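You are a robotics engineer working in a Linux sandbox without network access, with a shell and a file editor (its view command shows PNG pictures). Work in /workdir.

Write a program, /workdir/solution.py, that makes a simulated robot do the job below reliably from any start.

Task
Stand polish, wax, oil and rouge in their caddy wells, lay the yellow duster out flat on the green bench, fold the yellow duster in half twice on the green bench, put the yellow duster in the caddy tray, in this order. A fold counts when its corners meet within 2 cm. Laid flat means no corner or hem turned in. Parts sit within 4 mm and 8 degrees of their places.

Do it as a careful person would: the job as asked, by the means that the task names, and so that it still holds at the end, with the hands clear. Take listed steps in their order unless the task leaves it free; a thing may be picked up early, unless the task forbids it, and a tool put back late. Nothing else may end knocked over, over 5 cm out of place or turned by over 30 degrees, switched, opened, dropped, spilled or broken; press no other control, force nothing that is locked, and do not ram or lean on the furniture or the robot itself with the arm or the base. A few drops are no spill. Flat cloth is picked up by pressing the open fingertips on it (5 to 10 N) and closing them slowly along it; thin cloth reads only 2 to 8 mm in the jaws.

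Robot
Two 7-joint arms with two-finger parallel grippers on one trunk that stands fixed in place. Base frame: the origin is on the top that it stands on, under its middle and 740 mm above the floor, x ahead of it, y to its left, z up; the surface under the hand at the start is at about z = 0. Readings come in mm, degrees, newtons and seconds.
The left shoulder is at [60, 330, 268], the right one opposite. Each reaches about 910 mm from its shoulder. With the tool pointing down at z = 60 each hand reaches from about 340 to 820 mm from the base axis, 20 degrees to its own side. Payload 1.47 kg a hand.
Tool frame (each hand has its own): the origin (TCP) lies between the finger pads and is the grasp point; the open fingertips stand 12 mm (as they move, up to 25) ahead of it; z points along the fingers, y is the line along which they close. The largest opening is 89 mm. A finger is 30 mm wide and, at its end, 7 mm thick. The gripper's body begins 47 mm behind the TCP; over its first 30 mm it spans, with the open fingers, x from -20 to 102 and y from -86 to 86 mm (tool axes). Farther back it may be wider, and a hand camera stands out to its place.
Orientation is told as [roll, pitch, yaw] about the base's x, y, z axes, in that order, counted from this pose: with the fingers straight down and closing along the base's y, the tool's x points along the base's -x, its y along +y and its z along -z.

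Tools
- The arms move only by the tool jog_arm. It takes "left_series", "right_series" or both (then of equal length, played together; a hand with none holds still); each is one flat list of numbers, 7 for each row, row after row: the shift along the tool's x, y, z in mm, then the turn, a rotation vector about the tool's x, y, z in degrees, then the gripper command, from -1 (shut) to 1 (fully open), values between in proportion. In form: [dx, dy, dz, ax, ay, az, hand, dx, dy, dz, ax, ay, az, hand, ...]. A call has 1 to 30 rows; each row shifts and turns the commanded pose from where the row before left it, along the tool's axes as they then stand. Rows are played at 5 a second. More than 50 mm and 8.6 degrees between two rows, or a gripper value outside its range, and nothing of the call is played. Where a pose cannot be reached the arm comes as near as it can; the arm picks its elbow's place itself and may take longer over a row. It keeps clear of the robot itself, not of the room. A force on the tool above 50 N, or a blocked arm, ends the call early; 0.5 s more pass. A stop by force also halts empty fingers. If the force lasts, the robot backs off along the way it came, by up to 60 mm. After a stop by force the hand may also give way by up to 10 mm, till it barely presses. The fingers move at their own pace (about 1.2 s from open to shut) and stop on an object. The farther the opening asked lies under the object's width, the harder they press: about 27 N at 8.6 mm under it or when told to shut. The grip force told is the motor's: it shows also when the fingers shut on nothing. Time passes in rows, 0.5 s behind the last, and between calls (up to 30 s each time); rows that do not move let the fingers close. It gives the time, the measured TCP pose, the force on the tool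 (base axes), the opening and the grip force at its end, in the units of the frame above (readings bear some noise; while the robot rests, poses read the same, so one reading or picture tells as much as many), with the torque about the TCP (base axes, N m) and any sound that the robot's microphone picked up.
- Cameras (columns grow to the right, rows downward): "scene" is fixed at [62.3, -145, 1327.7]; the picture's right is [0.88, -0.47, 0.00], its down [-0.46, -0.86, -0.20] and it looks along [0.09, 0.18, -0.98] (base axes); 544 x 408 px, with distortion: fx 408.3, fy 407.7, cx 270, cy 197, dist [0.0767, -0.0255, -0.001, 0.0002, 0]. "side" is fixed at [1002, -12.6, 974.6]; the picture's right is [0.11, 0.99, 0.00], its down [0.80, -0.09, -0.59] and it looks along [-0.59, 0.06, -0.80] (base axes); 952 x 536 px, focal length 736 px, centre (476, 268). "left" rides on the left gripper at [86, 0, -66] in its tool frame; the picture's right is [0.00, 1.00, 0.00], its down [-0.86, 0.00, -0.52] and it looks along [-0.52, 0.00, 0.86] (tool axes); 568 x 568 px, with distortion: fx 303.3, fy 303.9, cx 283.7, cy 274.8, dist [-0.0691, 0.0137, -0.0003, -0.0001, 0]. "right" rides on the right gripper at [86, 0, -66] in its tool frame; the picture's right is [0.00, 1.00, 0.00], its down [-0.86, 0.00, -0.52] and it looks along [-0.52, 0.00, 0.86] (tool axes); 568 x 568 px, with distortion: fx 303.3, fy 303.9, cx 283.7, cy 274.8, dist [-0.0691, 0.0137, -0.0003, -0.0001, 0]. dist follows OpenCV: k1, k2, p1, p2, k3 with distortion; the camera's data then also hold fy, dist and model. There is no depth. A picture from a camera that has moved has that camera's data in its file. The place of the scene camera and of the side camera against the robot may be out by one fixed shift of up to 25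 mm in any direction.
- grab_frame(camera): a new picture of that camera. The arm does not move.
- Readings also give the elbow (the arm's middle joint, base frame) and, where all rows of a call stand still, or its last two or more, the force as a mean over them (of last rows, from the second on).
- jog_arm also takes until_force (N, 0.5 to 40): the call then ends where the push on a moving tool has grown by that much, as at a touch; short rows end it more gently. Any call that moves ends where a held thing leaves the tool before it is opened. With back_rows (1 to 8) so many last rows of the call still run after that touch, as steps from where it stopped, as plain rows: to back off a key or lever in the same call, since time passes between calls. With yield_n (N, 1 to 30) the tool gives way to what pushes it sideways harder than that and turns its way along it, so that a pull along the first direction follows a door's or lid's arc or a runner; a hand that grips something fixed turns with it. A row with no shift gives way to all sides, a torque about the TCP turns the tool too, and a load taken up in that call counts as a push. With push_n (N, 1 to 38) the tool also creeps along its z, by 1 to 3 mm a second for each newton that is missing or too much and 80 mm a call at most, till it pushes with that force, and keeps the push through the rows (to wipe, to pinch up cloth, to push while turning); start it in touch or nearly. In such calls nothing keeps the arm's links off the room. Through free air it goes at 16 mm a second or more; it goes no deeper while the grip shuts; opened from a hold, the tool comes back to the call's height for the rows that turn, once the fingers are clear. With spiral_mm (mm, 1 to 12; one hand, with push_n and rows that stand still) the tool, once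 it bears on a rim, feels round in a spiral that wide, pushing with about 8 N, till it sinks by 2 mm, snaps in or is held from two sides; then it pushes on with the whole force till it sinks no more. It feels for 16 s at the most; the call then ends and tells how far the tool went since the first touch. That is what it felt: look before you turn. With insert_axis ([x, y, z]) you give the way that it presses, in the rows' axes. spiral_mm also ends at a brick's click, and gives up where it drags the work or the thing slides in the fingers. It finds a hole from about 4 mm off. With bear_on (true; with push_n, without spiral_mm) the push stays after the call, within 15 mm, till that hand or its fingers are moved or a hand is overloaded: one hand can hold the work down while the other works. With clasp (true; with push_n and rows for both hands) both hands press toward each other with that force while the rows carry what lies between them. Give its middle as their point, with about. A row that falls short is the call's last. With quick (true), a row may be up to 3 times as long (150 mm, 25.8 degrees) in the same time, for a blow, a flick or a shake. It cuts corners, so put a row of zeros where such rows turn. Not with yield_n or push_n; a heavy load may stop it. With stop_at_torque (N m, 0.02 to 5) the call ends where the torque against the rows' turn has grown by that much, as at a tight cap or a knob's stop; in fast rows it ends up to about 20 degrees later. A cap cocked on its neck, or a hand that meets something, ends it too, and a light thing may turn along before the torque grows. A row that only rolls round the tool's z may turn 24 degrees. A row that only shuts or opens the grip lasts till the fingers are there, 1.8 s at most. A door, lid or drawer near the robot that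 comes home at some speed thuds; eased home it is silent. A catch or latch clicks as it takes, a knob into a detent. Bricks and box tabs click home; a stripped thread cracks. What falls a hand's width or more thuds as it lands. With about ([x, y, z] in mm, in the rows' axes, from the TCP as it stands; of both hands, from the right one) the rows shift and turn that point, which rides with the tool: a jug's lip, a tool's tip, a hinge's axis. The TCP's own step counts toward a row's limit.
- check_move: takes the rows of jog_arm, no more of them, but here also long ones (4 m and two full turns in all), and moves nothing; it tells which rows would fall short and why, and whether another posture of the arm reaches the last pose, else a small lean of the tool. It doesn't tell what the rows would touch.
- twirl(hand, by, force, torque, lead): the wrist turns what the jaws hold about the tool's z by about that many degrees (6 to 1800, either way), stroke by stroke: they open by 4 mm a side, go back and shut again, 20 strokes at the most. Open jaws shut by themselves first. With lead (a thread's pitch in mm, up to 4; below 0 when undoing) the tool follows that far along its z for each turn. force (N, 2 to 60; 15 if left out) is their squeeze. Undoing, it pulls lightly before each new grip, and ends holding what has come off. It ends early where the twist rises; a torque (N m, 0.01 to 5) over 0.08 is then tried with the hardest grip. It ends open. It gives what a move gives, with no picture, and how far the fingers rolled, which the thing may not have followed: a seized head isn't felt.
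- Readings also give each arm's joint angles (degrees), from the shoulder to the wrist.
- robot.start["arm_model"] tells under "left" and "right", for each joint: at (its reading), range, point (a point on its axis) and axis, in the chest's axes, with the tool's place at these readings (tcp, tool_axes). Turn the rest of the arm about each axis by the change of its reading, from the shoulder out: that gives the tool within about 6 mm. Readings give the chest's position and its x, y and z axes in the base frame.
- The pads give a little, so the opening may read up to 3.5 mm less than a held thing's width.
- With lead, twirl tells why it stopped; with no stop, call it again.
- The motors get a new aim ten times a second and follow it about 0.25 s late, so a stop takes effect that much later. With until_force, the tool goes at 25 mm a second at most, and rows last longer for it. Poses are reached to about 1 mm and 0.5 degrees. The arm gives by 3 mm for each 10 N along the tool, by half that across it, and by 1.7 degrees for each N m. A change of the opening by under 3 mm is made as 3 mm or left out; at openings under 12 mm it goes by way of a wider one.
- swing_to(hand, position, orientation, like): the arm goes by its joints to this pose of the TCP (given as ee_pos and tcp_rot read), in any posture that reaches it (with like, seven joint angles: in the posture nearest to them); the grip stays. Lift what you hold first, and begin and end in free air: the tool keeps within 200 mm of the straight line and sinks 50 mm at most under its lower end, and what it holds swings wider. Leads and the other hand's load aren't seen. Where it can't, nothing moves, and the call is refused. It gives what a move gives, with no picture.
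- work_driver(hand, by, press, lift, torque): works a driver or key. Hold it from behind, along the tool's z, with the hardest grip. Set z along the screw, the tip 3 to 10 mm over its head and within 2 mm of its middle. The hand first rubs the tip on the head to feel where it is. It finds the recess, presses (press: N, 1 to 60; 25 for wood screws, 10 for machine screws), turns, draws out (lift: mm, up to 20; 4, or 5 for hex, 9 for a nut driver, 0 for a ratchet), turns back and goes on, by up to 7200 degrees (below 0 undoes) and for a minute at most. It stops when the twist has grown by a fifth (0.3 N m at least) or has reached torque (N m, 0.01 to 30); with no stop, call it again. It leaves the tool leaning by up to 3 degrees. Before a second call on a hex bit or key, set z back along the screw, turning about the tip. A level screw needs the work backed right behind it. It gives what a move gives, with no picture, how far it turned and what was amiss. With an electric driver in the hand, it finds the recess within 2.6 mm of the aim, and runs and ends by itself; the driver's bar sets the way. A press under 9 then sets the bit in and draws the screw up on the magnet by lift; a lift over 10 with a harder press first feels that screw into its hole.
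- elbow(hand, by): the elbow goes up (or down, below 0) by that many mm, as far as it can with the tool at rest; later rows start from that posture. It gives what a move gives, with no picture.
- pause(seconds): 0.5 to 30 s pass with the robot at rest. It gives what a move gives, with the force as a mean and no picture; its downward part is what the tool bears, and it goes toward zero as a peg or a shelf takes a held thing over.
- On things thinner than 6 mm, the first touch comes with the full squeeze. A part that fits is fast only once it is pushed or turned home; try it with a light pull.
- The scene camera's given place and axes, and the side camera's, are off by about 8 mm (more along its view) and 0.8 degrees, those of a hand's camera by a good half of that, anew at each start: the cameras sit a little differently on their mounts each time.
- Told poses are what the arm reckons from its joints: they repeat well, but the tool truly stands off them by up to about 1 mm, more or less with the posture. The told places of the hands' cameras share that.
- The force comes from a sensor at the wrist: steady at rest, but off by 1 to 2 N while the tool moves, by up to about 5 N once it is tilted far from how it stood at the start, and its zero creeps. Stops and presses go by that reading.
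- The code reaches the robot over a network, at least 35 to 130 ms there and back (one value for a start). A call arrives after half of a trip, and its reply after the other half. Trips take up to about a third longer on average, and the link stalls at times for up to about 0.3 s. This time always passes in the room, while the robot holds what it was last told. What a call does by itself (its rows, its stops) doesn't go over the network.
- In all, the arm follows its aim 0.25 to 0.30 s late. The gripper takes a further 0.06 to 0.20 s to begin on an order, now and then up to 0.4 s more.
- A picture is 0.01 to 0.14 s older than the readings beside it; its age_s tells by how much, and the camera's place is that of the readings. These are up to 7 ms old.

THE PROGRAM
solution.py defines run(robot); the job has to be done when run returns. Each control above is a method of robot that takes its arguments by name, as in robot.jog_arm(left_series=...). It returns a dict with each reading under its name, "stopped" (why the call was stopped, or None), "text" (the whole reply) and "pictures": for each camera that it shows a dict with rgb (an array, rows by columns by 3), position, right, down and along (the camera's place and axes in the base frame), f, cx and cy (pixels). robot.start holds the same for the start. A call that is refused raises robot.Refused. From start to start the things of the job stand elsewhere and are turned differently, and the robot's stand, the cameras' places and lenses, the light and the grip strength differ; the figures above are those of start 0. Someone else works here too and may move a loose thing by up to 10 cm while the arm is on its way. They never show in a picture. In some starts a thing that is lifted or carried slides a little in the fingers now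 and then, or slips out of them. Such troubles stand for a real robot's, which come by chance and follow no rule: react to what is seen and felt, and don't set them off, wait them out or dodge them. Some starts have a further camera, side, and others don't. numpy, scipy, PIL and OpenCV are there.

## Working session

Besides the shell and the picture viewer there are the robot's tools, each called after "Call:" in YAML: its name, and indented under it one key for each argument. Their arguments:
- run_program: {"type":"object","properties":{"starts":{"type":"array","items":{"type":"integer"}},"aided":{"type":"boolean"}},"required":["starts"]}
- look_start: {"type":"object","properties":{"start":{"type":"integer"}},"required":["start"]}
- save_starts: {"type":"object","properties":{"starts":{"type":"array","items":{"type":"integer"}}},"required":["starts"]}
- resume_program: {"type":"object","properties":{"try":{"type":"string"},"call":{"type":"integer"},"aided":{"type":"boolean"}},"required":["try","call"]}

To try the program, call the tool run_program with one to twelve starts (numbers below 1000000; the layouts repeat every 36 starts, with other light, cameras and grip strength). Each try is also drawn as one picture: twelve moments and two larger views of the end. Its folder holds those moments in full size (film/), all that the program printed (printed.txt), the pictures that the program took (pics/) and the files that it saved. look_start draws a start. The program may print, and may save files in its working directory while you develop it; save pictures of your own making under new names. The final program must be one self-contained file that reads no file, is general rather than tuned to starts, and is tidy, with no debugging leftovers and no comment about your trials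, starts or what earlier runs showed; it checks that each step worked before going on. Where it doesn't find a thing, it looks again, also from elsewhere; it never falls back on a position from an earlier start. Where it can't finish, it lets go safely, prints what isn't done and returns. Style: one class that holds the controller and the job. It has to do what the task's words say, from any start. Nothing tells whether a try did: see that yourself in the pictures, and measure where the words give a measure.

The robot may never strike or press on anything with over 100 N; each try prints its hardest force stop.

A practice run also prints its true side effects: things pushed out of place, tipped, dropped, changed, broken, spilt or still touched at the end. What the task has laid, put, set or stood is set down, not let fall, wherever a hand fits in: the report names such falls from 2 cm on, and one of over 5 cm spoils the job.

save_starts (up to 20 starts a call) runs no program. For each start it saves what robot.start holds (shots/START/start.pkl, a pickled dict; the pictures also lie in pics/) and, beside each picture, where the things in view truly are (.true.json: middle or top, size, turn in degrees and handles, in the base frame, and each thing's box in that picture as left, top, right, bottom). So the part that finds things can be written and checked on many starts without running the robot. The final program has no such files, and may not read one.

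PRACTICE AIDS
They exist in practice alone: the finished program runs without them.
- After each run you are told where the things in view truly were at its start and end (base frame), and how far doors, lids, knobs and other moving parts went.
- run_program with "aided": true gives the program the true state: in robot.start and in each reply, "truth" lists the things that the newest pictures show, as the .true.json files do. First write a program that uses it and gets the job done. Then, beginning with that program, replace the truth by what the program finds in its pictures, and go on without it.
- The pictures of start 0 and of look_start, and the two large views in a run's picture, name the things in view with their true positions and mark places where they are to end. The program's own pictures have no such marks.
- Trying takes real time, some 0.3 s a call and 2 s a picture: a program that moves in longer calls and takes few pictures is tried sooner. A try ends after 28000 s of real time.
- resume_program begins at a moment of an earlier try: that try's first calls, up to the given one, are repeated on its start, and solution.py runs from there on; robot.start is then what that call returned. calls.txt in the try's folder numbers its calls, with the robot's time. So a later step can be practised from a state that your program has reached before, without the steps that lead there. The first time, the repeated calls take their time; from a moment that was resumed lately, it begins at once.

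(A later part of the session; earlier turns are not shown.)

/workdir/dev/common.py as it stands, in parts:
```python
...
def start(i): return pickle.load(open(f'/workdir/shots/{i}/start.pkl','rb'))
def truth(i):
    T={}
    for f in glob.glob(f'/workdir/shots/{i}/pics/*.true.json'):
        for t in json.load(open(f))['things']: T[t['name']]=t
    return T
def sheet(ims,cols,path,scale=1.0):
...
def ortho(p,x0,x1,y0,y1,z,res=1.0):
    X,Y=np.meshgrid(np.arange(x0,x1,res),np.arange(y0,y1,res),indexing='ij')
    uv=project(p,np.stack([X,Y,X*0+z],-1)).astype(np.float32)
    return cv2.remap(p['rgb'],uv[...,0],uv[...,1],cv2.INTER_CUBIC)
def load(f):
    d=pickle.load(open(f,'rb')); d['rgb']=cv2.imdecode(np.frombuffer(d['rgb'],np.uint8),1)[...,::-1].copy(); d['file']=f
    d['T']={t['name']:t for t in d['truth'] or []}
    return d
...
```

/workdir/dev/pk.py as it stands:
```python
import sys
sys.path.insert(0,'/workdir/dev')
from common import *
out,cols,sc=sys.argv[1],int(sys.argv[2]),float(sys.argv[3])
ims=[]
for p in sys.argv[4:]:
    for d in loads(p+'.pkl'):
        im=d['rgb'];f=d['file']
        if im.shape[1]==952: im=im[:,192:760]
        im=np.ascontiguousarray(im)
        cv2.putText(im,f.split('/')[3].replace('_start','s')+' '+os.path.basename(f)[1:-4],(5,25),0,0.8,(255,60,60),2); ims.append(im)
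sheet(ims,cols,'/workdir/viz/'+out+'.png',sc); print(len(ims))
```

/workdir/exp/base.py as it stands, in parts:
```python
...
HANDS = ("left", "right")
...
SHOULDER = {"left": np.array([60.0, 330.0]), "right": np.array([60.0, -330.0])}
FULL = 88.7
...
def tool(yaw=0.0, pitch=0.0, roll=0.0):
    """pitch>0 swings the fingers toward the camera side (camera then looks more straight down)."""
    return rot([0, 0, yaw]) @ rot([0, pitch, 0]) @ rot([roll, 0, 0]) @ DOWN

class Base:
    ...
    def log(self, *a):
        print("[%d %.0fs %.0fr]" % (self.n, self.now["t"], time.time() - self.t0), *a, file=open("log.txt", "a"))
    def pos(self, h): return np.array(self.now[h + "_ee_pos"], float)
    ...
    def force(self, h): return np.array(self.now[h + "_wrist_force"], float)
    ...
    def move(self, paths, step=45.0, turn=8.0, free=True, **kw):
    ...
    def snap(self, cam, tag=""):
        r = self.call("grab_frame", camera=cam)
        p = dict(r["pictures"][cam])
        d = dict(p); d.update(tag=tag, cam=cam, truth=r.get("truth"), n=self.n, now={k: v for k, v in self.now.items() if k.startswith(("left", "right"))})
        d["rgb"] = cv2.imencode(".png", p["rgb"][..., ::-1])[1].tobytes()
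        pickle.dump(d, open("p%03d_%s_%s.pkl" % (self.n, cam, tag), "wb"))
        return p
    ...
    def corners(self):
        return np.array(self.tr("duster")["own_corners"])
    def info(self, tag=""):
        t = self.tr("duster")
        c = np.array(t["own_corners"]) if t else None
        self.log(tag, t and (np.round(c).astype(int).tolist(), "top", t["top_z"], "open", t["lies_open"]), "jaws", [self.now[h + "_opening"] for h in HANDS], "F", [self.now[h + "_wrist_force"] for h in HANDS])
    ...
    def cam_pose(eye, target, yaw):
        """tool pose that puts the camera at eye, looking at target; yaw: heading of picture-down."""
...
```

View /workdir/start0/pics/000_side.png

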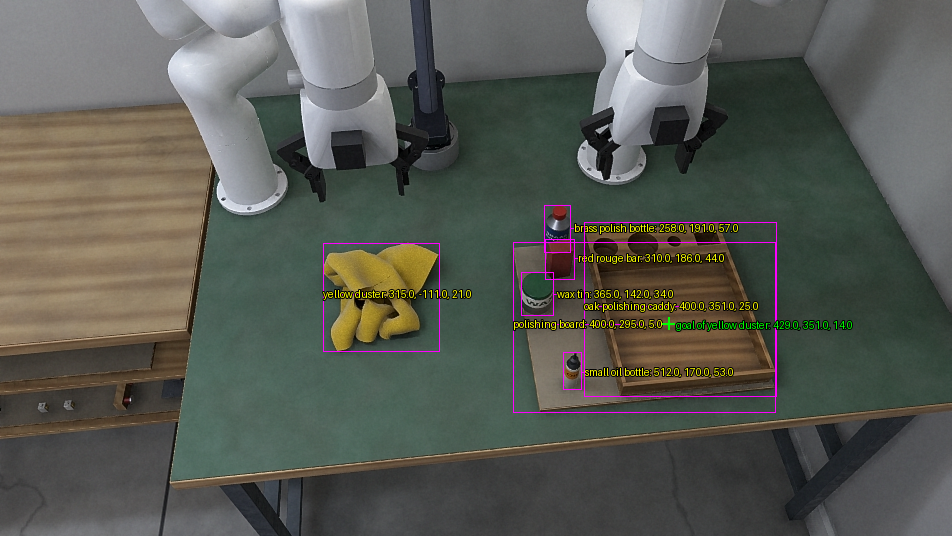

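```bash
cd /workdir; python3 -c "
import sys; sys.path.insert(0,'dev')
from common import *
T=truth(0)
for k,v in T.items(): print(v)
for i in range(36):
    t=truth(i)['yellow duster']; print(i,t['centre'],t['size'],t['top_z'],np.round(t['own_corners']).astype(int).tolist())
"; cat runs/004_start0/log.txt 2>/dev/null | head -40; cat runs/004_start0/printed.txt | head -40
```

```text
{'name': 'small oil bottle', 'centre': [512.0, 170.0, 53.0], 'size': [20.0, 20.0, 88.0], 'yaw': 90.0, 'tilt': 0, 'foot_top_z': [9.0, 97.0], 'box': [209, 254, 232, 296]}
{'name': 'brass polish bottle', 'centre': [258.0, 191.0, 57.0], 'size': [38.0, 38.0, 95.0], 'yaw': 72.0, 'tilt': 0, 'foot_top_z': [9.0, 104.0], 'box': [185, 6, 240, 67]}
{'name': 'wax tin', 'centre': [365.0, 142.0, 34.0], 'size': [48.0, 48.0, 50.0], 'yaw': -80.0, 'tilt': 0, 'foot_top_z': [9.0, 59.0], 'box': [154, 131, 210, 184]}
{'name': 'red rouge bar', 'centre': [310.0, 186.0, 44.0], 'size': [36.0, 24.0, 70.0], 'yaw': 95.0, 'tilt': 0, 'foot_top_z': [9.0, 79.0], 'box': [187, 85, 239, 118]}
{'name': 'yellow duster', 'centre': [315.0, -111.0, 21.0], 'corners': [[417.0, -174.0, 5.0], [396.0, -47.0, 10.0], [249.0, -23.0, 2.0], [271.0, -191.0, 17.0]], 'top_z': 62.0, 'own_corners': [[371.0, -63.0, 1.0], [417.0, -174.0, 5.0], [308.0, -81.0, 41.0], [298.0, -28.0, 12.0]], 'lies_open': 0.22, 'box': [-20, 24, 56, 198]}
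{'name': 'green bench', 'top': [200.0, 195.0, 0.0], 'size': [1190.0, 790.0], 'yaw': -90.0}
{'name': 'caddy tray', 'top': [429.0, 351.0, 14.0], 'size': [210.0, 212.0], 'yaw': 90.0}
{'name': 'oak polishing caddy', 'centre': [400.0, 351.0, 25.0], 'size': [224.0, 284.0, 32.0], 'yaw': 90.0, 'tilt': 0, 'foot_top_z': [9.0, 41.0], 'box': [266, 40, 502, 288]}
{'name': 'polishing board', 'centre': [400.0, 295.0, 5.0], 'size': [350.0, 300.0, 9.0], 'yaw': 90.0, 'tilt': 0, 'foot_top_z': [0.0, 9.0], 'box': [150, 38, 492, 281]}
[0 0s 0r] start ([[371, -63, 1], [417, -174, 5], [308, -81, 41], [298, -28, 12]], 'top', 62.0, 'open', 0.22) jaws [88.7, 88.7] F [[0.0, 0.0, 0.0], [0.0, 0.0, 0.0]]
[3 7s 13r] touch right [ 316.6 -110.6   34.8] [0.3 0.  0.4]
[4 17s 45r] pinched right [ 318.  -109.6   31.1] [0.7 0.  6.5] 7.7 7.8
[6 20s 63r] hung ([[393, -88, 250], [414, -167, 190], [378, -123, 400], [364, -77, 230]], 'top', 416.0, 'open', 0.13) jaws [88.7, 6.0] F [[0.0, 0.3, 0.2], [-0.1, 0.2, -0.6]]
[8 27s 88r] dragged ([[357, -94, 12], [403, -122, 25], [248, -171, 24], [333, -41, 4]], 'top', 71.0, 'open', 0.22) jaws [88.7, 5.6] F [[0.1, 0.3, 0.3], [0.2, 0.2, 1.7]]
[11 31s 103r] laid ([[372, -89, 1], [407, -113, 26], [215, -186, 1], [327, -36, 2]], 'top', 59.0, 'open', 0.25) jaws [88.7, 60.0] F [[0.2, 0.2, 0.1], [0.4, 0.4, -0.7]]
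[13 35s 112r] touch right [ 389.2 -123.7   27.2] [-0.3 -0.2  2.1]
[14 40s 128r] pinched right [ 389.6 -123.6   27.3] [-2.1 -0.9  7.8] 10.9 26.8
[15 40s 130r] pinch ([[380, -76, 1], [386, -110, 23], [215, -186, 1], [325, -33, 1]], 'top', 55.0, 'open', 0.27) jaws [88.7, 10.9] F [[0.3, 0.3, 0.1], [-2.1, -0.9, 7.8]]
[18 44s 149r] hung ([[473, -140, 156], [420, -98, 475], [468, -54, 152], [413, -80, 16]], 'top', 475.0, 'open', 0.13) jaws [88.7, 10.4] F [[0.1, 0.1, 0.2], [-0.1, 0.1, -0.5]]
[19 47s 156r] SHORT right [505.7 -30.9 479.7] [ 230 -200   40] [35.8, 35.9, -8.1, 21.2, 5.9, 122.7, -89.9] chest axes: [[1.0, 0.0, 0.0], [0.0, 1.0, 0.0], [0.0, 0.0, 1.0]]
[20 47s 158r] dragged ([[527, -109, 159], [509, -28, 477], [566, -16, 154], [477, -36, 16]], 'top', 477.0, 'open', 0.14) jaws [88.7, 10.4] F [[0.2, 0.3, 0.2], [-0.2, 0.2, -0.5]]
[23 53s 174r] laid ([[521, -94, 1], [617, -35, -85], [571, 1, 1], [475, -12, 1]], 'top', 77.0, 'open', 0.24) jaws [88.7, 60.4] F [[0.1, 0.0, 0.1], [0.6, 0.6, -0.8]]
[25 58s 185r] touch right [596.5 -33.5  28.1] [-0.4  0.2  2.4]
[26 62s 198r] pinched right [597.4 -33.1  27.2] [-0.1 -0.3  7.7] 2.4 26.7
[27 62s 200r] pinch ([[527, -99, 1], [644, -18, -76], [572, 2, 1], [474, -12, 1]], 'top', 56.0, 'open', 0.24) jaws [88.7, 2.4] F [[0.2, 0.1, 0.3], [-0.1, -0.3, 7.7]]
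[30 67s 215r] hung ([[444, -138, 258], [457, -85, 363], [472, -60, 225], [396, -131, 161]], 'top', 467.0, 'open', 0.15) jaws [88.7, 2.4] F [[0.2, 0.0, 0.1], [-0.1, 0.4, -0.2]]
[31 69s 221r] SHORT right [506.6 -32.4 478.7] [ 230 -200   40] [38.1, 37.9, -20.9, 18.3, 15.5, 124.3, -58.7] chest axes: [[1.0, 0.0, 0.0], [0.0, 1.0, 0.0], [0.0, 0.0, 1.0]]
[32 69s 223r] dragged ([[531, -77, 260], [542, -17, 364], [552, 6, 225], [485, -82, 164]], 'top', 469.0, 'open', 0.14) jaws [88.7, 2.4] F [[0.2, 0.0, 0.2], [0.2, 0.1, -0.1]]
[35 75s 235r] laid ([[541, -103, 1], [588, 19, -111], [553, 53, 2], [468, -40, 1]], 'top', 58.0, 'open', 0.26) jaws [88.7, 60.4] F [[0.2, 0.2, -0.1], [0.6, 0.7, -0.4]]Traceback (most recent call last):
  File "<string>", line 7, in <module>
    t=truth(i)['yellow duster']; print(i,t['centre'],t['size'],t['top_z'],np.round(t['own_corners']).astype(int).tolist())
                                                     ~^^^^^^^^
KeyError: 'size'
```

```bash
cd /workdir; python3 -c "
import sys; sys.path.insert(0,'dev')
from common import *
ims=[]
for i in range(36):
    s=start(i); p=s['pictures'].get('side')
    if p is None: p=s['pictures']['right']
    im=ortho(p,130,600,-380,120,10,1.6)
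    im=np.ascontiguousarray(im[::-1,::-1])
    for c in truth(i)['yellow duster']['own_corners']:
        cv2.circle(im,(int((120-c[1])/1.6),int((600-c[0])/1.6)),4,(255,0,0),1)
    cv2.putText(im,str(i),(5,20),0,0.7,(255,255,255),2)
    ims.append(im)
sheet(ims,6,'viz/cloth36.png',1.0)
"
```

```text
(no output)
```

View /workdir/viz/cloth36.png

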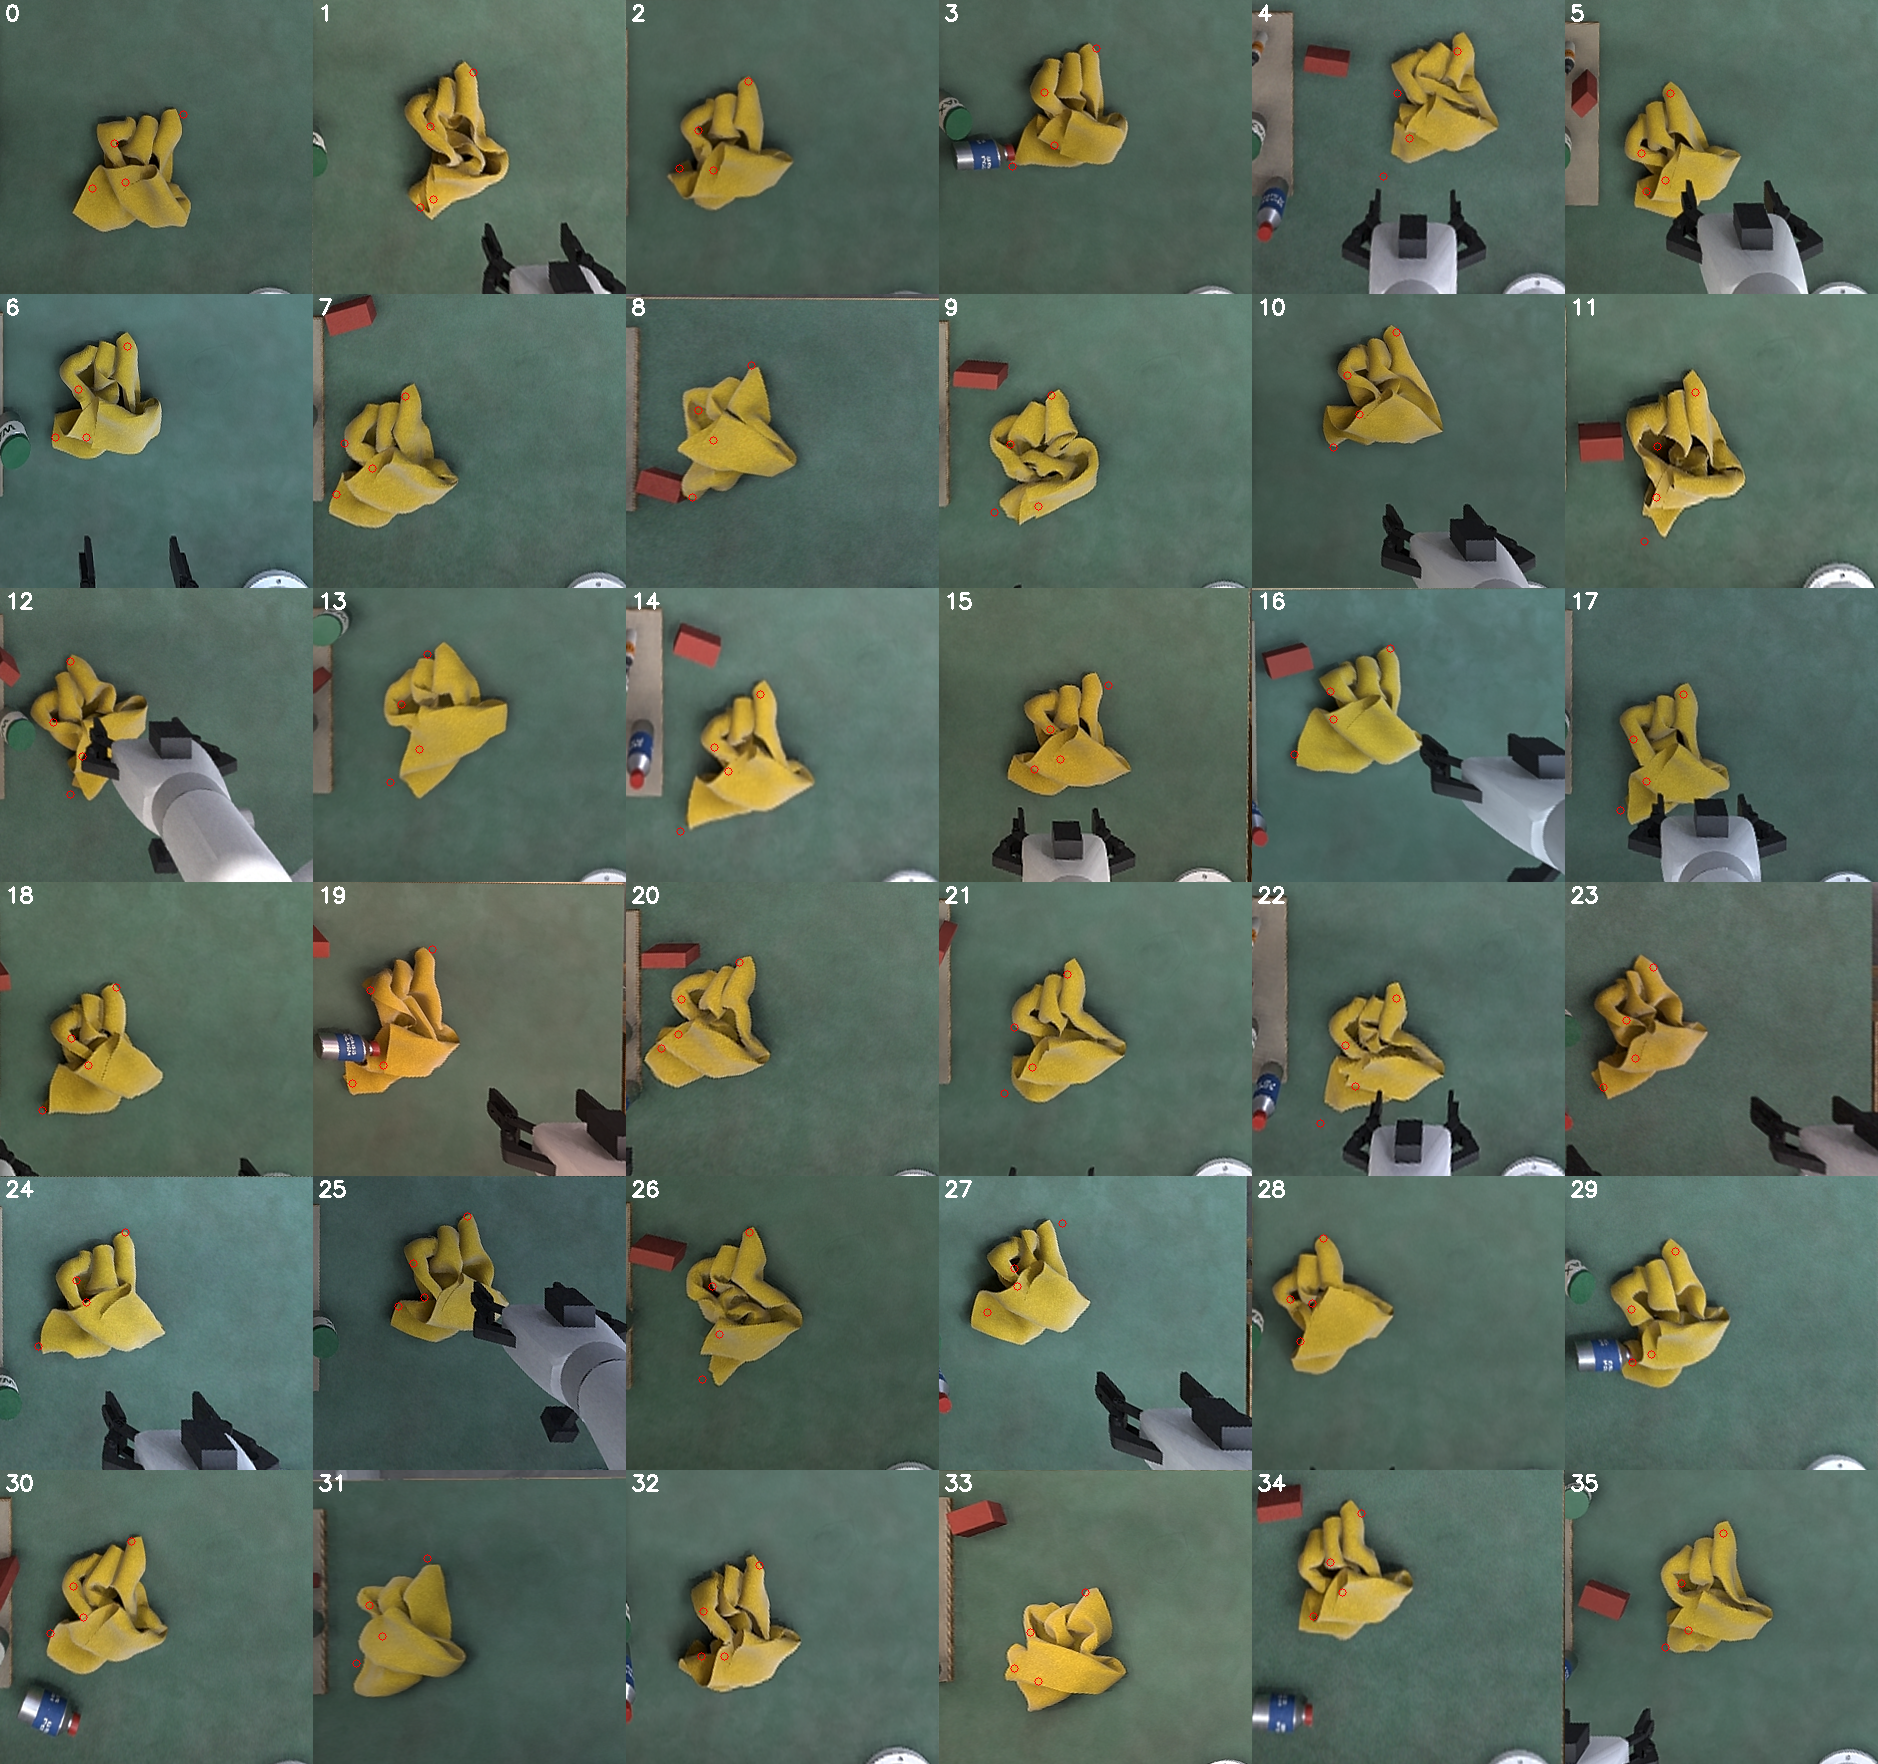

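```bash
cd /workdir; python3 dev/pk.py t1 3 1.0 '005_start0/p*s[123]' '005_start19/p*s[123]'; ls runs/004_start0; python3 - <<'E'
import pickle
s=pickle.load(open('/workdir/shots/0/start.pkl','rb'))
print(s.keys()); print(s['arm_model'])
E
```

```text
6
calls.txt
film
film.png
pics
printed.txt
solution.py
dict_keys(['stopped', 'text', 't', 'left_ee_pos', 'left_tcp_rot', 'left_wrist_force', 'left_wrist_torque', 'left_opening', 'left_finger_force', 'left_joint angles', 'left_elbow', 'right_ee_pos', 'right_tcp_rot', 'right_wrist_force', 'right_wrist_torque', 'right_opening', 'right_finger_force', 'right_joint angles', 'right_elbow', 'chest position', 'chest axes', 'pictures', 'arm_model'])
{'left': {'at': [81.87, -47.53, -44.64, 123.78, -31.38, 93.44, -133.9], 'range': [[-175.0, 175.0], [-116.0, 118.0], [-175.0, 175.0], [-3.0, 181.0], [-175.0, 175.0], [-95.0, 178.0], [-175.0, 175.0]], 'point': [[60.0, 330.0, 0.0], [60.0, 330.0, 0.0], [29.4, 544.0, 197.9], [69.5, 524.2, 225.4], [332.9, 308.9, 312.4], [332.9, 308.9, 312.4], [385.8, 254.2, 215.5]], 'axis': [[0.0, 0.0, -1.0], [0.9899, 0.1415, 0.0], [0.1044, -0.7302, -0.6752], [0.6373, 0.5703, -0.5183], [-0.6926, 0.7187, -0.0609], [0.72, 0.694, 0.0017], [-0.0019, -0.0006, 1.0]], 'slides': [False, False, False, False, False, False, False], 'tcp': [386.1, 254.3, 65.7], 'tool_axes': [[-1.0, -0.0008, -0.0019], [-0.0008, 1.0, 0.0006], [0.0019, 0.0006, -1.0]]}, 'right': {'at': [48.33, -16.0, -10.22, 116.5, -2.86, 79.27, -140.93], 'range': [[-175.0, 175.0], [-116.0, 118.0], [-175.0, 175.0], [-3.0, 181.0], [-175.0, 175.0], [-95.0, 178.0], [-175.0, 175.0]], 'point': [[60.0, -330.0, 0.0], [60.0, -330.0, 0.0], [6.3, -390.3, 281.7], [46.3, -359.4, 295.9], [321.3, -141.4, 308.2], [321.3, -141.4, 308.2], [380.4, -93.6, 211.2]], 'axis': [[0.0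, 0.0, 1.0], [-0.747, 0.6648, 0.0], [-0.1833, -0.2059, 0.9613], [-0.6217, 0.7817, 0.0489], [0.7632, 0.6187, -0.1862], [-0.6297, 0.7768, 0.0], [0.0001, 0.0, -1.0]], 'slides': [False, False, False, False, False, False, False], 'tcp': [380.4, -93.6, 61.4], 'tool_axes': [[-1.0, 0.0006, -0.0001], [0.0006, 1.0, 0.0], [0.0001, 0.0, -1.0]]}}
```

View /workdir/viz/t1.png

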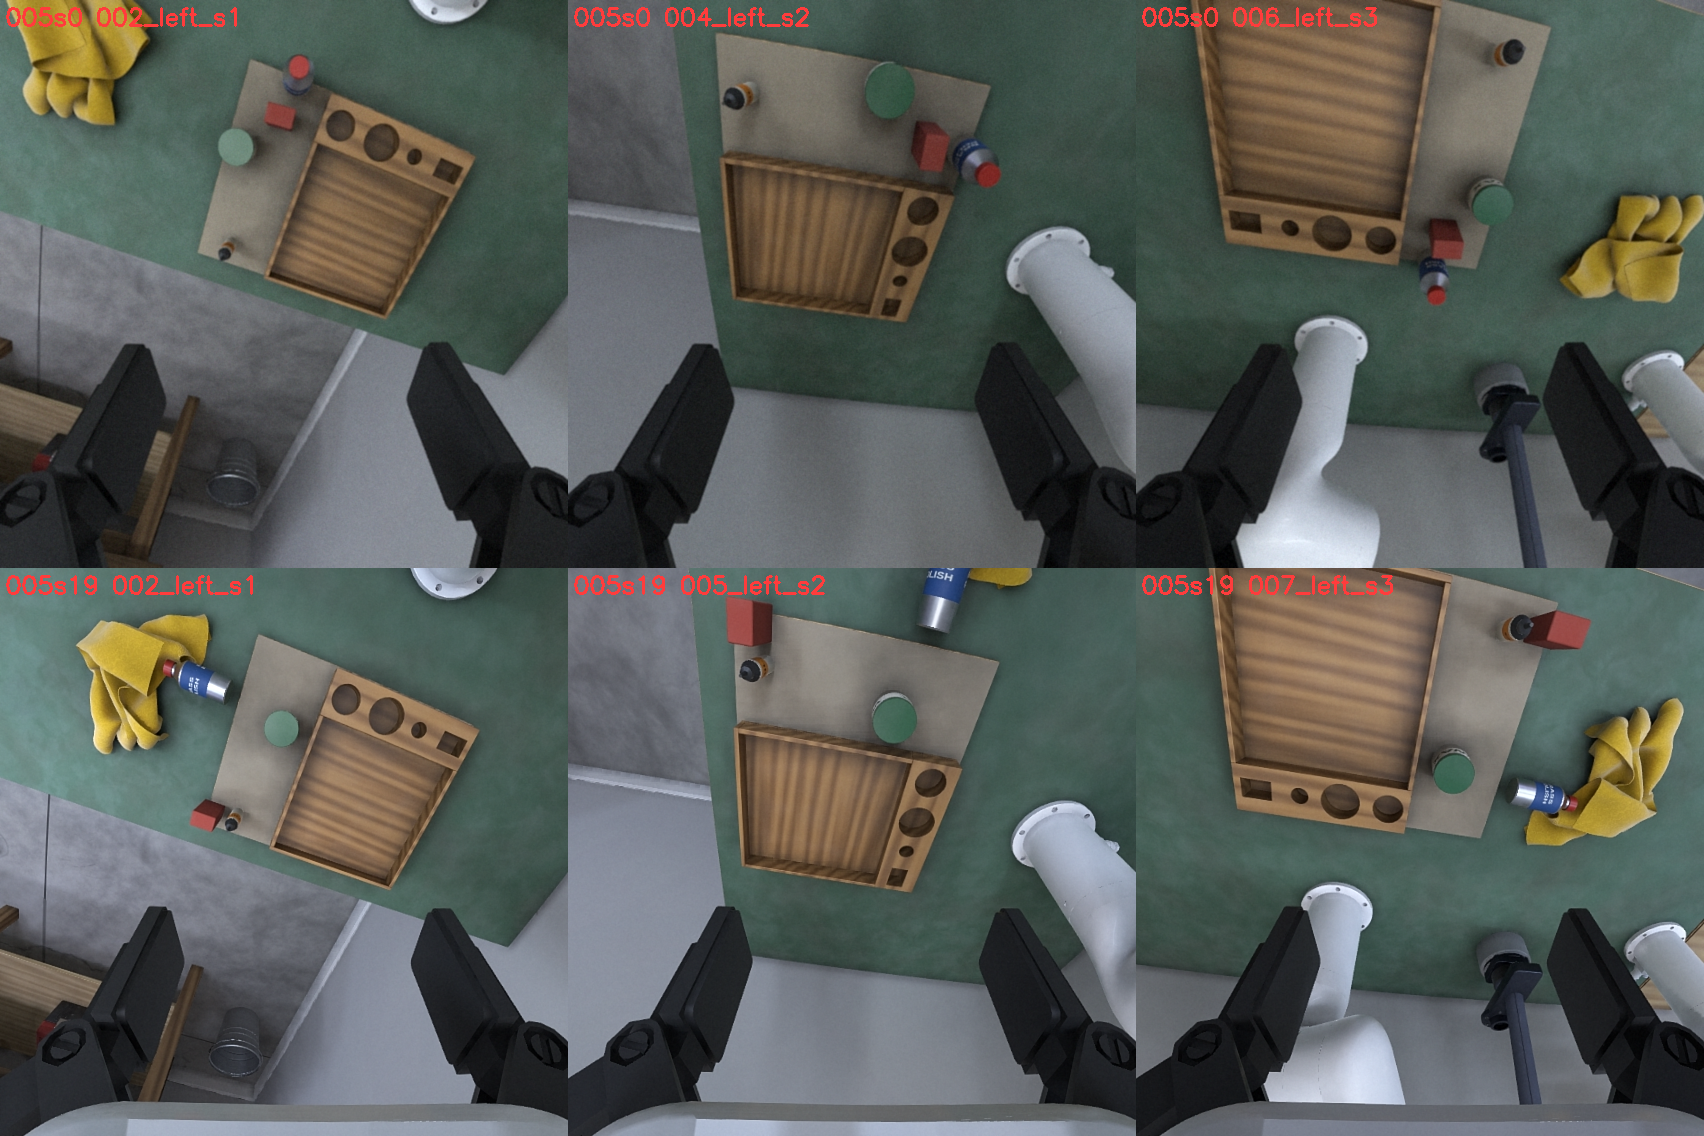

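```bash
cd /workdir; cat > exp/cloth.py <<'E'
def unit(v):
    v = np.asarray(v, float); return v / max(np.linalg.norm(v), 1e-9)
def heading(v): return np.degrees(np.arctan2(v[1], v[0]))
def project(p, P):
    C = np.array([p['right'], p['down'], p['along']]); q = (P - p['position']) @ C.T
    x = q[..., 0] / q[..., 2]; y = q[..., 1] / q[..., 2]
    d = p['dist']
    r = x * x + y * y; k = 1 + r * (d[0] + r * (d[1] + r * d[4]))
    u = x * k + 2 * d[2] * x * y + d[3] * (r + 2 * x * x); v = y * k + d[2] * (r + 2 * y * y) + 2 * d[3] * x * y
    return np.stack([p['f'] * u + p['cx'], p.get('fy', p['f']) * v + p['cy']], -1)
X0, Y0, RES = 100, -440, 1.0
def plan(p, z=2):
    X, Y = np.meshgrid(np.arange(X0, 700, RES), np.arange(Y0, 200, RES), indexing='ij')
    uv = project(p, np.stack([X, Y, X * 0 + z], -1)).astype(np.float32)
    return cv2.remap(p['rgb'], uv[..., 0], uv[..., 1], cv2.INTER_LINEAR)
def silhouette(p):
    im = cv2.GaussianBlur(plan(p).astype(np.float32), (0, 0), 1.0)
    r, g, b = im[..., 0], im[..., 1], im[..., 2]
    s = (np.minimum(r, g * 1.1) - b - 0.6 * np.maximum(r - 1.25 * g, 0)) / (im.max(2) + 12)
    m = (s > 0.33).astype(np.uint8)
    m = cv2.morphologyEx(m, cv2.MORPH_OPEN, np.ones((3, 3), np.uint8))
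    m = cv2.morphologyEx(m, cv2.MORPH_CLOSE, np.ones((5, 5), np.uint8))
    cs = cv2.findContours(m, cv2.RETR_EXTERNAL, cv2.CHAIN_APPROX_NONE)[0]
    def val(c):
        k = np.zeros_like(m); cv2.drawContours(k, [c], -1, 1, -1); return np.sum((s > 0.5) & (k > 0))
    c = max((c for c in cs if len(c) > 100), key=val)[:, 0, ::-1] * RES + [X0, Y0]
    c = c.astype(float)
    if cv2.contourArea(c.astype(np.float32), True) < 0: c = c[::-1]
    d = np.r_[0, np.cumsum(np.linalg.norm(np.diff(np.vstack([c, c[:1]]), axis=0), axis=1))]
    t = np.arange(0, d[-1], 2.0)
    return np.column_stack([np.interp(t, d, np.r_[c[:, k], c[0, k]]) for k in (0, 1)])
def vertices(c, k=16):
    a, b = np.roll(c, -k, 0) - c, np.roll(c, k, 0) - c
    ang = np.degrees(np.arctan2(a[:, 0] * b[:, 1] - a[:, 1] * b[:, 0], np.sum(a * b, 1))) % 360
    n = len(c); out = []
    for i in range(n):
        w = ang[np.arange(i - 10, i + 11) % n]
        if ang[i] < 150 and np.argmin(w) == 10:
            out.append(dict(i=i, tip=c[i], angle=ang[i], fwd=unit(c[(i + 22) % n] - c[(i + 3) % n]), back=unit(c[i - 22] - c[i - 3])))
    return out
class Cloth(Base):
    CY = -112.0
    PARK = ([300, -420, 330], tool(-120))
    def look(self, tag):
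        self.move({"left": [(*self.cam_pose([400, 20, 520], [400, -130, 0], -90), FULL)], "right": [(*self.PARK, FULL)]})
        p = self.snap("left", tag); self.info(tag)
        return silhouette(p)
    def yaw_for(self, h, close):
        y = heading(close) - 90
        mid = 150 if h == "left" else 200
        return (y - mid + 90) % 180 + mid - 90
    def pinch2(self, pts, g=30, push=7):
        """pts {hand: (xy, yaw)}"""
        self.move({h: [([*xy, 140], tool(y), g), ([*xy, 60], None, None)] for h, (xy, y) in pts.items()})
        self.move({h: [([*xy, 34], None, None)] for h, (xy, y) in pts.items()}, step=13)
        r = self.move({h: [(None, None, None, 4), (None, None, 0, 7), (None, None, None, 3)] for h in pts}, push_n=push)
        self.log("pinched", r["stopped"], [(h, self.pos(h), self.force(h), self.now[h + "_opening"]) for h in pts])
        return {h: self.now[h + "_opening"] for h in pts}
    def stretch(self, limit=470):
        a, b = self.pos("left"), self.pos("right"); d = unit(a - b); gap = np.linalg.norm(a - b)
        e = (limit - gap) / 2
        r = self.move({"left": [(a + d * e, None, None)], "right": [(b - d * e, None, None)]}, until_force=3, step=5)
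        a, b = self.pos("left"), self.pos("right"); gap = np.linalg.norm(a - b)
        self.log("stretch", r["stopped"], round(gap), self.force("left"), self.force("right"), [self.now[h + "_opening"] for h in HANDS])
        return gap
    def bar(self, x, z, gap, pitch=0, g=None, rows=None):
        return {h: ([x, self.CY + s * gap / 2, z], tool(180, pitch), g, rows) for h, s in (("left", 1), ("right", -1))}
    def bars(self, *ws, **kw):
        return self.move({h: [w[h] for w in ws] for h in HANDS}, **kw)
E
cat > exp/e3.py <<'E'
def run(robot):
    b = Cloth(robot)
    for it in range(4):
        c = b.look("look%d" % it)
        T = b.corners()
        V = vertices(c)
        for v in V:
            d = np.linalg.norm(T[:, :2] - v["tip"], axis=1); v["true"] = int(np.argmin(d)); v["d"] = d.min()
        b.log("area", cv2.contourArea(c.astype(np.float32)), [(np.round(v["tip"]).tolist(), round(v["angle"]), v["true"], round(v["d"])) for v in V])
        best = None
        for l in V:
            for r in V:
                s = l["tip"] - r["tip"]
                if np.linalg.norm(s) < 190 or not -5 < heading(s) < 140: continue
                if np.linalg.norm(l["tip"] - SHOULDER["left"]) > 700 or np.linalg.norm(r["tip"] - SHOULDER["right"]) < 190: continue
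                cost = min(l["d"], 80) + min(r["d"], 80) + 100 * ((l["true"] - r["true"]) % 2 == 0)
                if best is None or cost < best[0]: best = (cost, l, r)
        if best is None or it == 0:
            v = min(V, key=lambda v: v["angle"] + v["d"])
            m = unit(v["fwd"] + v["back"])
            b.move({"left": [([380, 250, 330], tool(180), None)]})
            b.pinch2({"right": (v["tip"] + 24 * m, b.yaw_for("right", [-m[1], m[0]]))})
            p = b.pos("right")
            b.move({"right": [([p[0], p[1], 150], None, None), ([400, -300, 480], None, None)]}, step=35)
            b.snap("side", "hung"); b.info("hung")
            b.move({"right": [([400, -100, 200], None, None), ([400, 70, 32], None, None), (None, None, 50, 4), ([400, 70, 150], None, None)]}, step=25)
            continue
        _, l, r = best
        pts = {}
        for h, v, o in (("left", l, r), ("right", r, l)):
            s = unit(o["tip"] - v["tip"])
            e1 = max((v["fwd"], v["back"]), key=lambda e: e @ s)
            e2 = np.array([-e1[1], e1[0]]); e2 *= np.sign(e2 @ (v["fwd"] + v["back"]))
            pts[h] = (v["tip"] + 24 * e1 + 12 * e2, b.yaw_for(h, e1))
        body = np.sign(np.cross(np.r_[l["tip"] - r["tip"], 0], np.r_[r["tip"] - c.mean(0), 0])[2])
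        b.log("pair", l["true"], r["true"], pts, "body side", body)
        b.pinch2(pts)
        gap = np.linalg.norm(b.pos("left") - b.pos("right"))
        b.move({h: [([*b.pos(h)[:2], 100], None, None)] for h in HANDS})
        b.bars(b.bar(420, 370, gap - 15), step=35)
        gap = b.stretch() - 12
        b.bars(b.bar(420, 370, gap))
        b.snap("side", "hung"); b.info("hung")
        if body > 0:
            b.bars(b.bar(575, 350, gap, 15), b.bar(560, 300, gap, 15), b.bar(390, 130, gap, 0), b.bar(262, 36, gap, -10), step=25)
        else:
            b.bars(b.bar(250, 350, gap, -20), b.bar(265, 300, gap, -20), b.bar(435, 130, gap, 0), b.bar(563, 36, gap, 0), step=25)
        b.snap("side", "laid"); b.info("laid")
        b.log(b.now["right_elbow"], b.now["left_elbow"])
        x = b.pos("left")[0]; pit = -10 if body > 0 else 0
        b.bars(b.bar(x, 30, gap, pit), b.bar(x, 30, gap + 30, pit, 36, 5), b.bar(x, 120, gap + 30, pit))
    b.look("end")
E
cat exp/base.py exp/cloth.py exp/e3.py > solution.py; python3 -c "import solution"
```

```text
(no output)
```

Call:
run_program:
  starts: [0,2,10,15,21,24]
  aided: true

```text
start 0: the program ran to its end; ended at 145 s after 53 calls; force stops 0; side effects: none; picture: runs/006_start0/film.png
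truly, at the start (base frame, mm): small oil bottle middle [512.0, 170.0, 53.0], turned 90.0 degrees; brass polish bottle middle [258.0, 191.0, 57.0], turned 72.0 degrees; wax tin middle [365.0, 142.0, 34.0], turned -80.0 degrees; red rouge bar middle [310.0, 186.0, 44.0], turned 95.0 degrees; yellow duster middle [315.0, -111.0, 21.0], its own corners [[371.0, -63.0, 1.0], [417.0, -174.0, 5.0], [308.0, -81.0, 41.0], [298.0, -28.0, 12.0]], 22% lying open; green bench top [200.0, 195.0, 0.0], turned -90.0 degrees; caddy tray top [429.0, 351.0, 14.0], turned 90.0 degrees; oak polishing caddy middle [400.0, 351.0, 25.0], turned 90.0 degrees; polishing board middle [400.0, 295.0, 5.0], turned 90.0 degrees
truly, at the end (base frame, mm): small oil bottle middle [512.0, 170.0, 53.0], turned 90.0 degrees; brass polish bottle middle [258.0, 191.0, 57.0], turned 72.0 degrees; wax tin middle [365.0, 142.0, 34.0], turned -80.0 degrees; red rouge bar middle [310.0, 186.0, 44.0], turned 95.0 degrees; yellow duster middle [365.0, -89.0, 6.0], its own corners [[522.0, -216.0, 1.0], [248.0, -242.0, 1.0], [182.0, 49.0, 1.0], [423.0, 12.0, 2.0]], 75% lying open; green bench top [200.0, 195.0, 0.0], turned -90.0 degrees; caddy tray top [429.0, 351.0, 14.0], turned 90.0 degrees

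start 2: the program ran to its end; ended at 141 s after 51 calls; force stops 0; side effects: none; picture: runs/006_start2/film.png
truly, at the start (base frame, mm): small oil bottle middle [512.0, 170.0, 53.0], turned 90.0 degrees; brass polish bottle middle [265.0, 141.0, 57.0], turned -102.0 degrees; wax tin middle [391.0, 175.0, 34.0], turned 163.0 degrees; red rouge bar middle [255.0, 199.0, 44.0], turned -48.0 degrees; yellow duster middle [359.0, -45.0, 24.0], its own corners [[392.0, 4.0, 1.0], [470.0, -76.0, 1.0], [328.0, -20.0, 64.0], [330.0, 35.0, 1.0]], 21% lying open; green bench top [200.0, 195.0, 0.0], turned -90.0 degrees; caddy tray top [429.0, 351.0, 14.0], turned 90.0 degrees; oak polishing caddy middle [400.0, 351.0, 25.0], turned 90.0 degrees; polishing board middle [400.0, 295.0, 5.0], turned 90.0 degrees
truly, at the end (base frame, mm): small oil bottle middle [512.0, 170.0, 53.0], turned 90.0 degrees; brass polish bottle middle [191.0, 148.0, 19.0], turned -89.0 degrees; wax tin middle [391.0, 175.0, 34.0], turned 163.0 degrees; red rouge bar middle [201.0, 185.0, 12.0], turned -89.0 degrees; yellow duster middle [439.0, -102.0, 4.0], its own corners [[292.0, 68.0, 1.0], [547.0, 49.0, 1.0], [604.0, -266.0, 1.0], [272.0, -258.0, 1.0]], 89% lying open; green bench top [200.0, 195.0, 0.0], turned -90.0 degrees; caddy tray top [429.0, 351.0, 14.0], turned 90.0 degrees

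start 10: the program ran to its end; ended at 153 s after 52 calls; force stops 0; side effects: polish rouge on the floor; picture: runs/006_start10/film.png
truly, at the start (base frame, mm): small oil bottle middle [512.0, 170.0, 53.0], turned 90.0 degrees; brass polish bottle middle [333.0, 182.0, 57.0], turned -152.0 degrees; wax tin middle [446.0, 186.0, 34.0], turned 157.0 degrees; red rouge bar middle [549.0, 156.0, 44.0], turned 97.0 degrees; yellow duster middle [425.0, -92.0, 20.0], its own corners [[469.0, -33.0, 1.0], [538.0, -111.0, 1.0], [407.0, -52.0, 45.0], [355.0, -10.0, 1.0]], 21% lying open; green bench top [200.0, 195.0, 0.0], turned -90.0 degrees; caddy tray top [429.0, 351.0, 14.0], turned 90.0 degrees; oak polishing caddy middle [400.0, 351.0, 25.0], turned 90.0 degrees; polishing board middle [400.0, 295.0, 5.0], turned 90.0 degrees
truly, at the end (base frame, mm): small oil bottle middle [512.0, 170.0, 53.0], turned 90.0 degrees; brass polish bottle middle [333.0, 182.0, 57.0], turned -152.0 degrees; wax tin middle [446.0, 186.0, 34.0], turned 157.0 degrees; red rouge bar middle [843.0, 124.0, -728.0], turned 42.0 degrees; yellow duster middle [295.0, -90.0, 7.0], its own corners [[418.0, -149.0, 1.0], [285.0, 90.0, 28.0], [416.0, 5.0, 1.0], [284.0, -260.0, 21.0]], 45% lying open; green bench top [200.0, 195.0, 0.0], turned -90.0 degrees; caddy tray top [429.0, 351.0, 14.0], turned 90.0 degrees

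start 15: the program ran to its end; ended at 140 s after 52 calls; force stops 0; side effects: none; picture: runs/006_start15/film.png
truly, at the start (base frame, mm): small oil bottle middle [512.0, 170.0, 53.0], turned 90.0 degrees; brass polish bottle middle [285.0, 143.0, 57.0], turned 84.0 degrees; wax tin middle [384.0, 145.0, 34.0], turned 14.0 degrees; red rouge bar middle [447.0, 135.0, 44.0], turned 71.0 degrees; yellow duster middle [334.0, -107.0, 22.0], its own corners [[373.0, -59.0, 1.0], [444.0, -151.0, 4.0], [326.0, -74.0, 48.0], [310.0, -32.0, 1.0]], 21% lying open; green bench top [200.0, 195.0, 0.0], turned -90.0 degrees; caddy tray top [429.0, 351.0, 14.0], turned 90.0 degrees; polishing board middle [400.0, 295.0, 5.0], turned 90.0 degrees; oak polishing caddy middle [400.0, 351.0, 25.0], turned 90.0 degrees
truly, at the end (base frame, mm): small oil bottle middle [512.0, 170.0, 53.0], turned 90.0 degrees; brass polish bottle middle [285.0, 143.0, 57.0], turned 84.0 degrees; wax tin middle [393.0, 204.0, 34.0], turned 7.0 degrees; red rouge bar middle [447.0, 135.0, 44.0], turned 71.0 degrees; yellow duster middle [455.0, -115.0, 7.0], its own corners [[541.0, -213.0, 1.0], [575.0, 27.0, 1.0], [328.0, -114.0, 3.0], [349.0, -224.0, 1.0]], 59% lying open; green bench top [200.0, 195.0, 0.0], turned -90.0 degrees; caddy tray top [429.0, 351.0, 14.0], turned 90.0 degrees

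start 21: the program ran to its end; ended at 152 s after 52 calls; force stops 0; side effects: none; picture: runs/006_start21/film.png
truly, at the start (base frame, mm): small oil bottle middle [512.0, 170.0, 53.0], turned 90.0 degrees; brass polish bottle middle [258.0, 174.0, 57.0], turned -136.0 degrees; wax tin middle [354.0, 173.0, 34.0], turned 117.0 degrees; red rouge bar middle [500.0, 122.0, 44.0], turned 157.0 degrees; yellow duster middle [329.0, -67.0, 19.0], its own corners [[367.0, 0.0, 1.0], [452.0, -85.0, 3.0], [303.0, -29.0, 43.0], [262.0, 15.0, 1.0]], 22% lying open; green bench top [200.0, 195.0, 0.0], turned -90.0 degrees; caddy tray top [429.0, 351.0, 14.0], turned 90.0 degrees; polishing board middle [400.0, 295.0, 5.0], turned 90.0 degrees; oak polishing caddy middle [400.0, 351.0, 25.0], turned 90.0 degrees
truly, at the end (base frame, mm): small oil bottle middle [512.0, 170.0, 53.0], turned 90.0 degrees; brass polish bottle middle [258.0, 174.0, 57.0], turned -136.0 degrees; wax tin middle [354.0, 173.0, 34.0], turned 117.0 degrees; red rouge bar middle [500.0, 122.0, 44.0], turned 157.0 degrees; yellow duster middle [415.0, -115.0, 3.0], its own corners [[579.0, 43.0, 1.0], [581.0, -267.0, 1.0], [254.0, -281.0, 4.0], [269.0, 51.0, 6.0]], 94% lying open; green bench top [200.0, 195.0, 0.0], turned -90.0 degrees; caddy tray top [429.0, 351.0, 14.0], turned 90.0 degrees

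start 24: the program ran to its end; ended at 131 s after 52 calls; force stops 0; side effects: none; picture: runs/006_start24/film.png
truly, at the start (base frame, mm): small oil bottle middle [512.0, 170.0, 53.0], turned 90.0 degrees; brass polish bottle middle [308.0, 195.0, 57.0], turned -31.0 degrees; wax tin middle [270.0, 127.0, 34.0], turned -74.0 degrees; red rouge bar middle [375.0, 187.0, 44.0], turned -133.0 degrees; yellow duster middle [395.0, -42.0, 21.0], its own corners [[433.0, -2.0, 1.0], [509.0, -81.0, 1.0], [398.0, -18.0, 53.0], [328.0, 59.0, 1.0]], 22% lying open; green bench top [200.0, 195.0, 0.0], turned -90.0 degrees; caddy tray top [429.0, 351.0, 14.0], turned 90.0 degrees; oak polishing caddy middle [400.0, 351.0, 25.0], turned 90.0 degrees; polishing board middle [400.0, 295.0, 5.0], turned 90.0 degrees
truly, at the end (base frame, mm): small oil bottle middle [512.0, 170.0, 53.0], turned 90.0 degrees; brass polish bottle middle [308.0, 195.0, 57.0], turned -31.0 degrees; wax tin middle [270.0, 127.0, 34.0], turned -74.0 degrees; red rouge bar middle [375.0, 187.0, 44.0], turned -133.0 degrees; yellow duster middle [365.0, -75.0, 5.0], its own corners [[286.0, -244.0, 17.0], [263.0, 65.0, 24.0], [430.0, 71.0, 1.0], [544.0, -203.0, 8.0]], 74% lying open; green bench top [200.0, 195.0, 0.0], turned -90.0 degrees; caddy tray top [429.0, 351.0, 14.0], turned 90.0 degrees
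```

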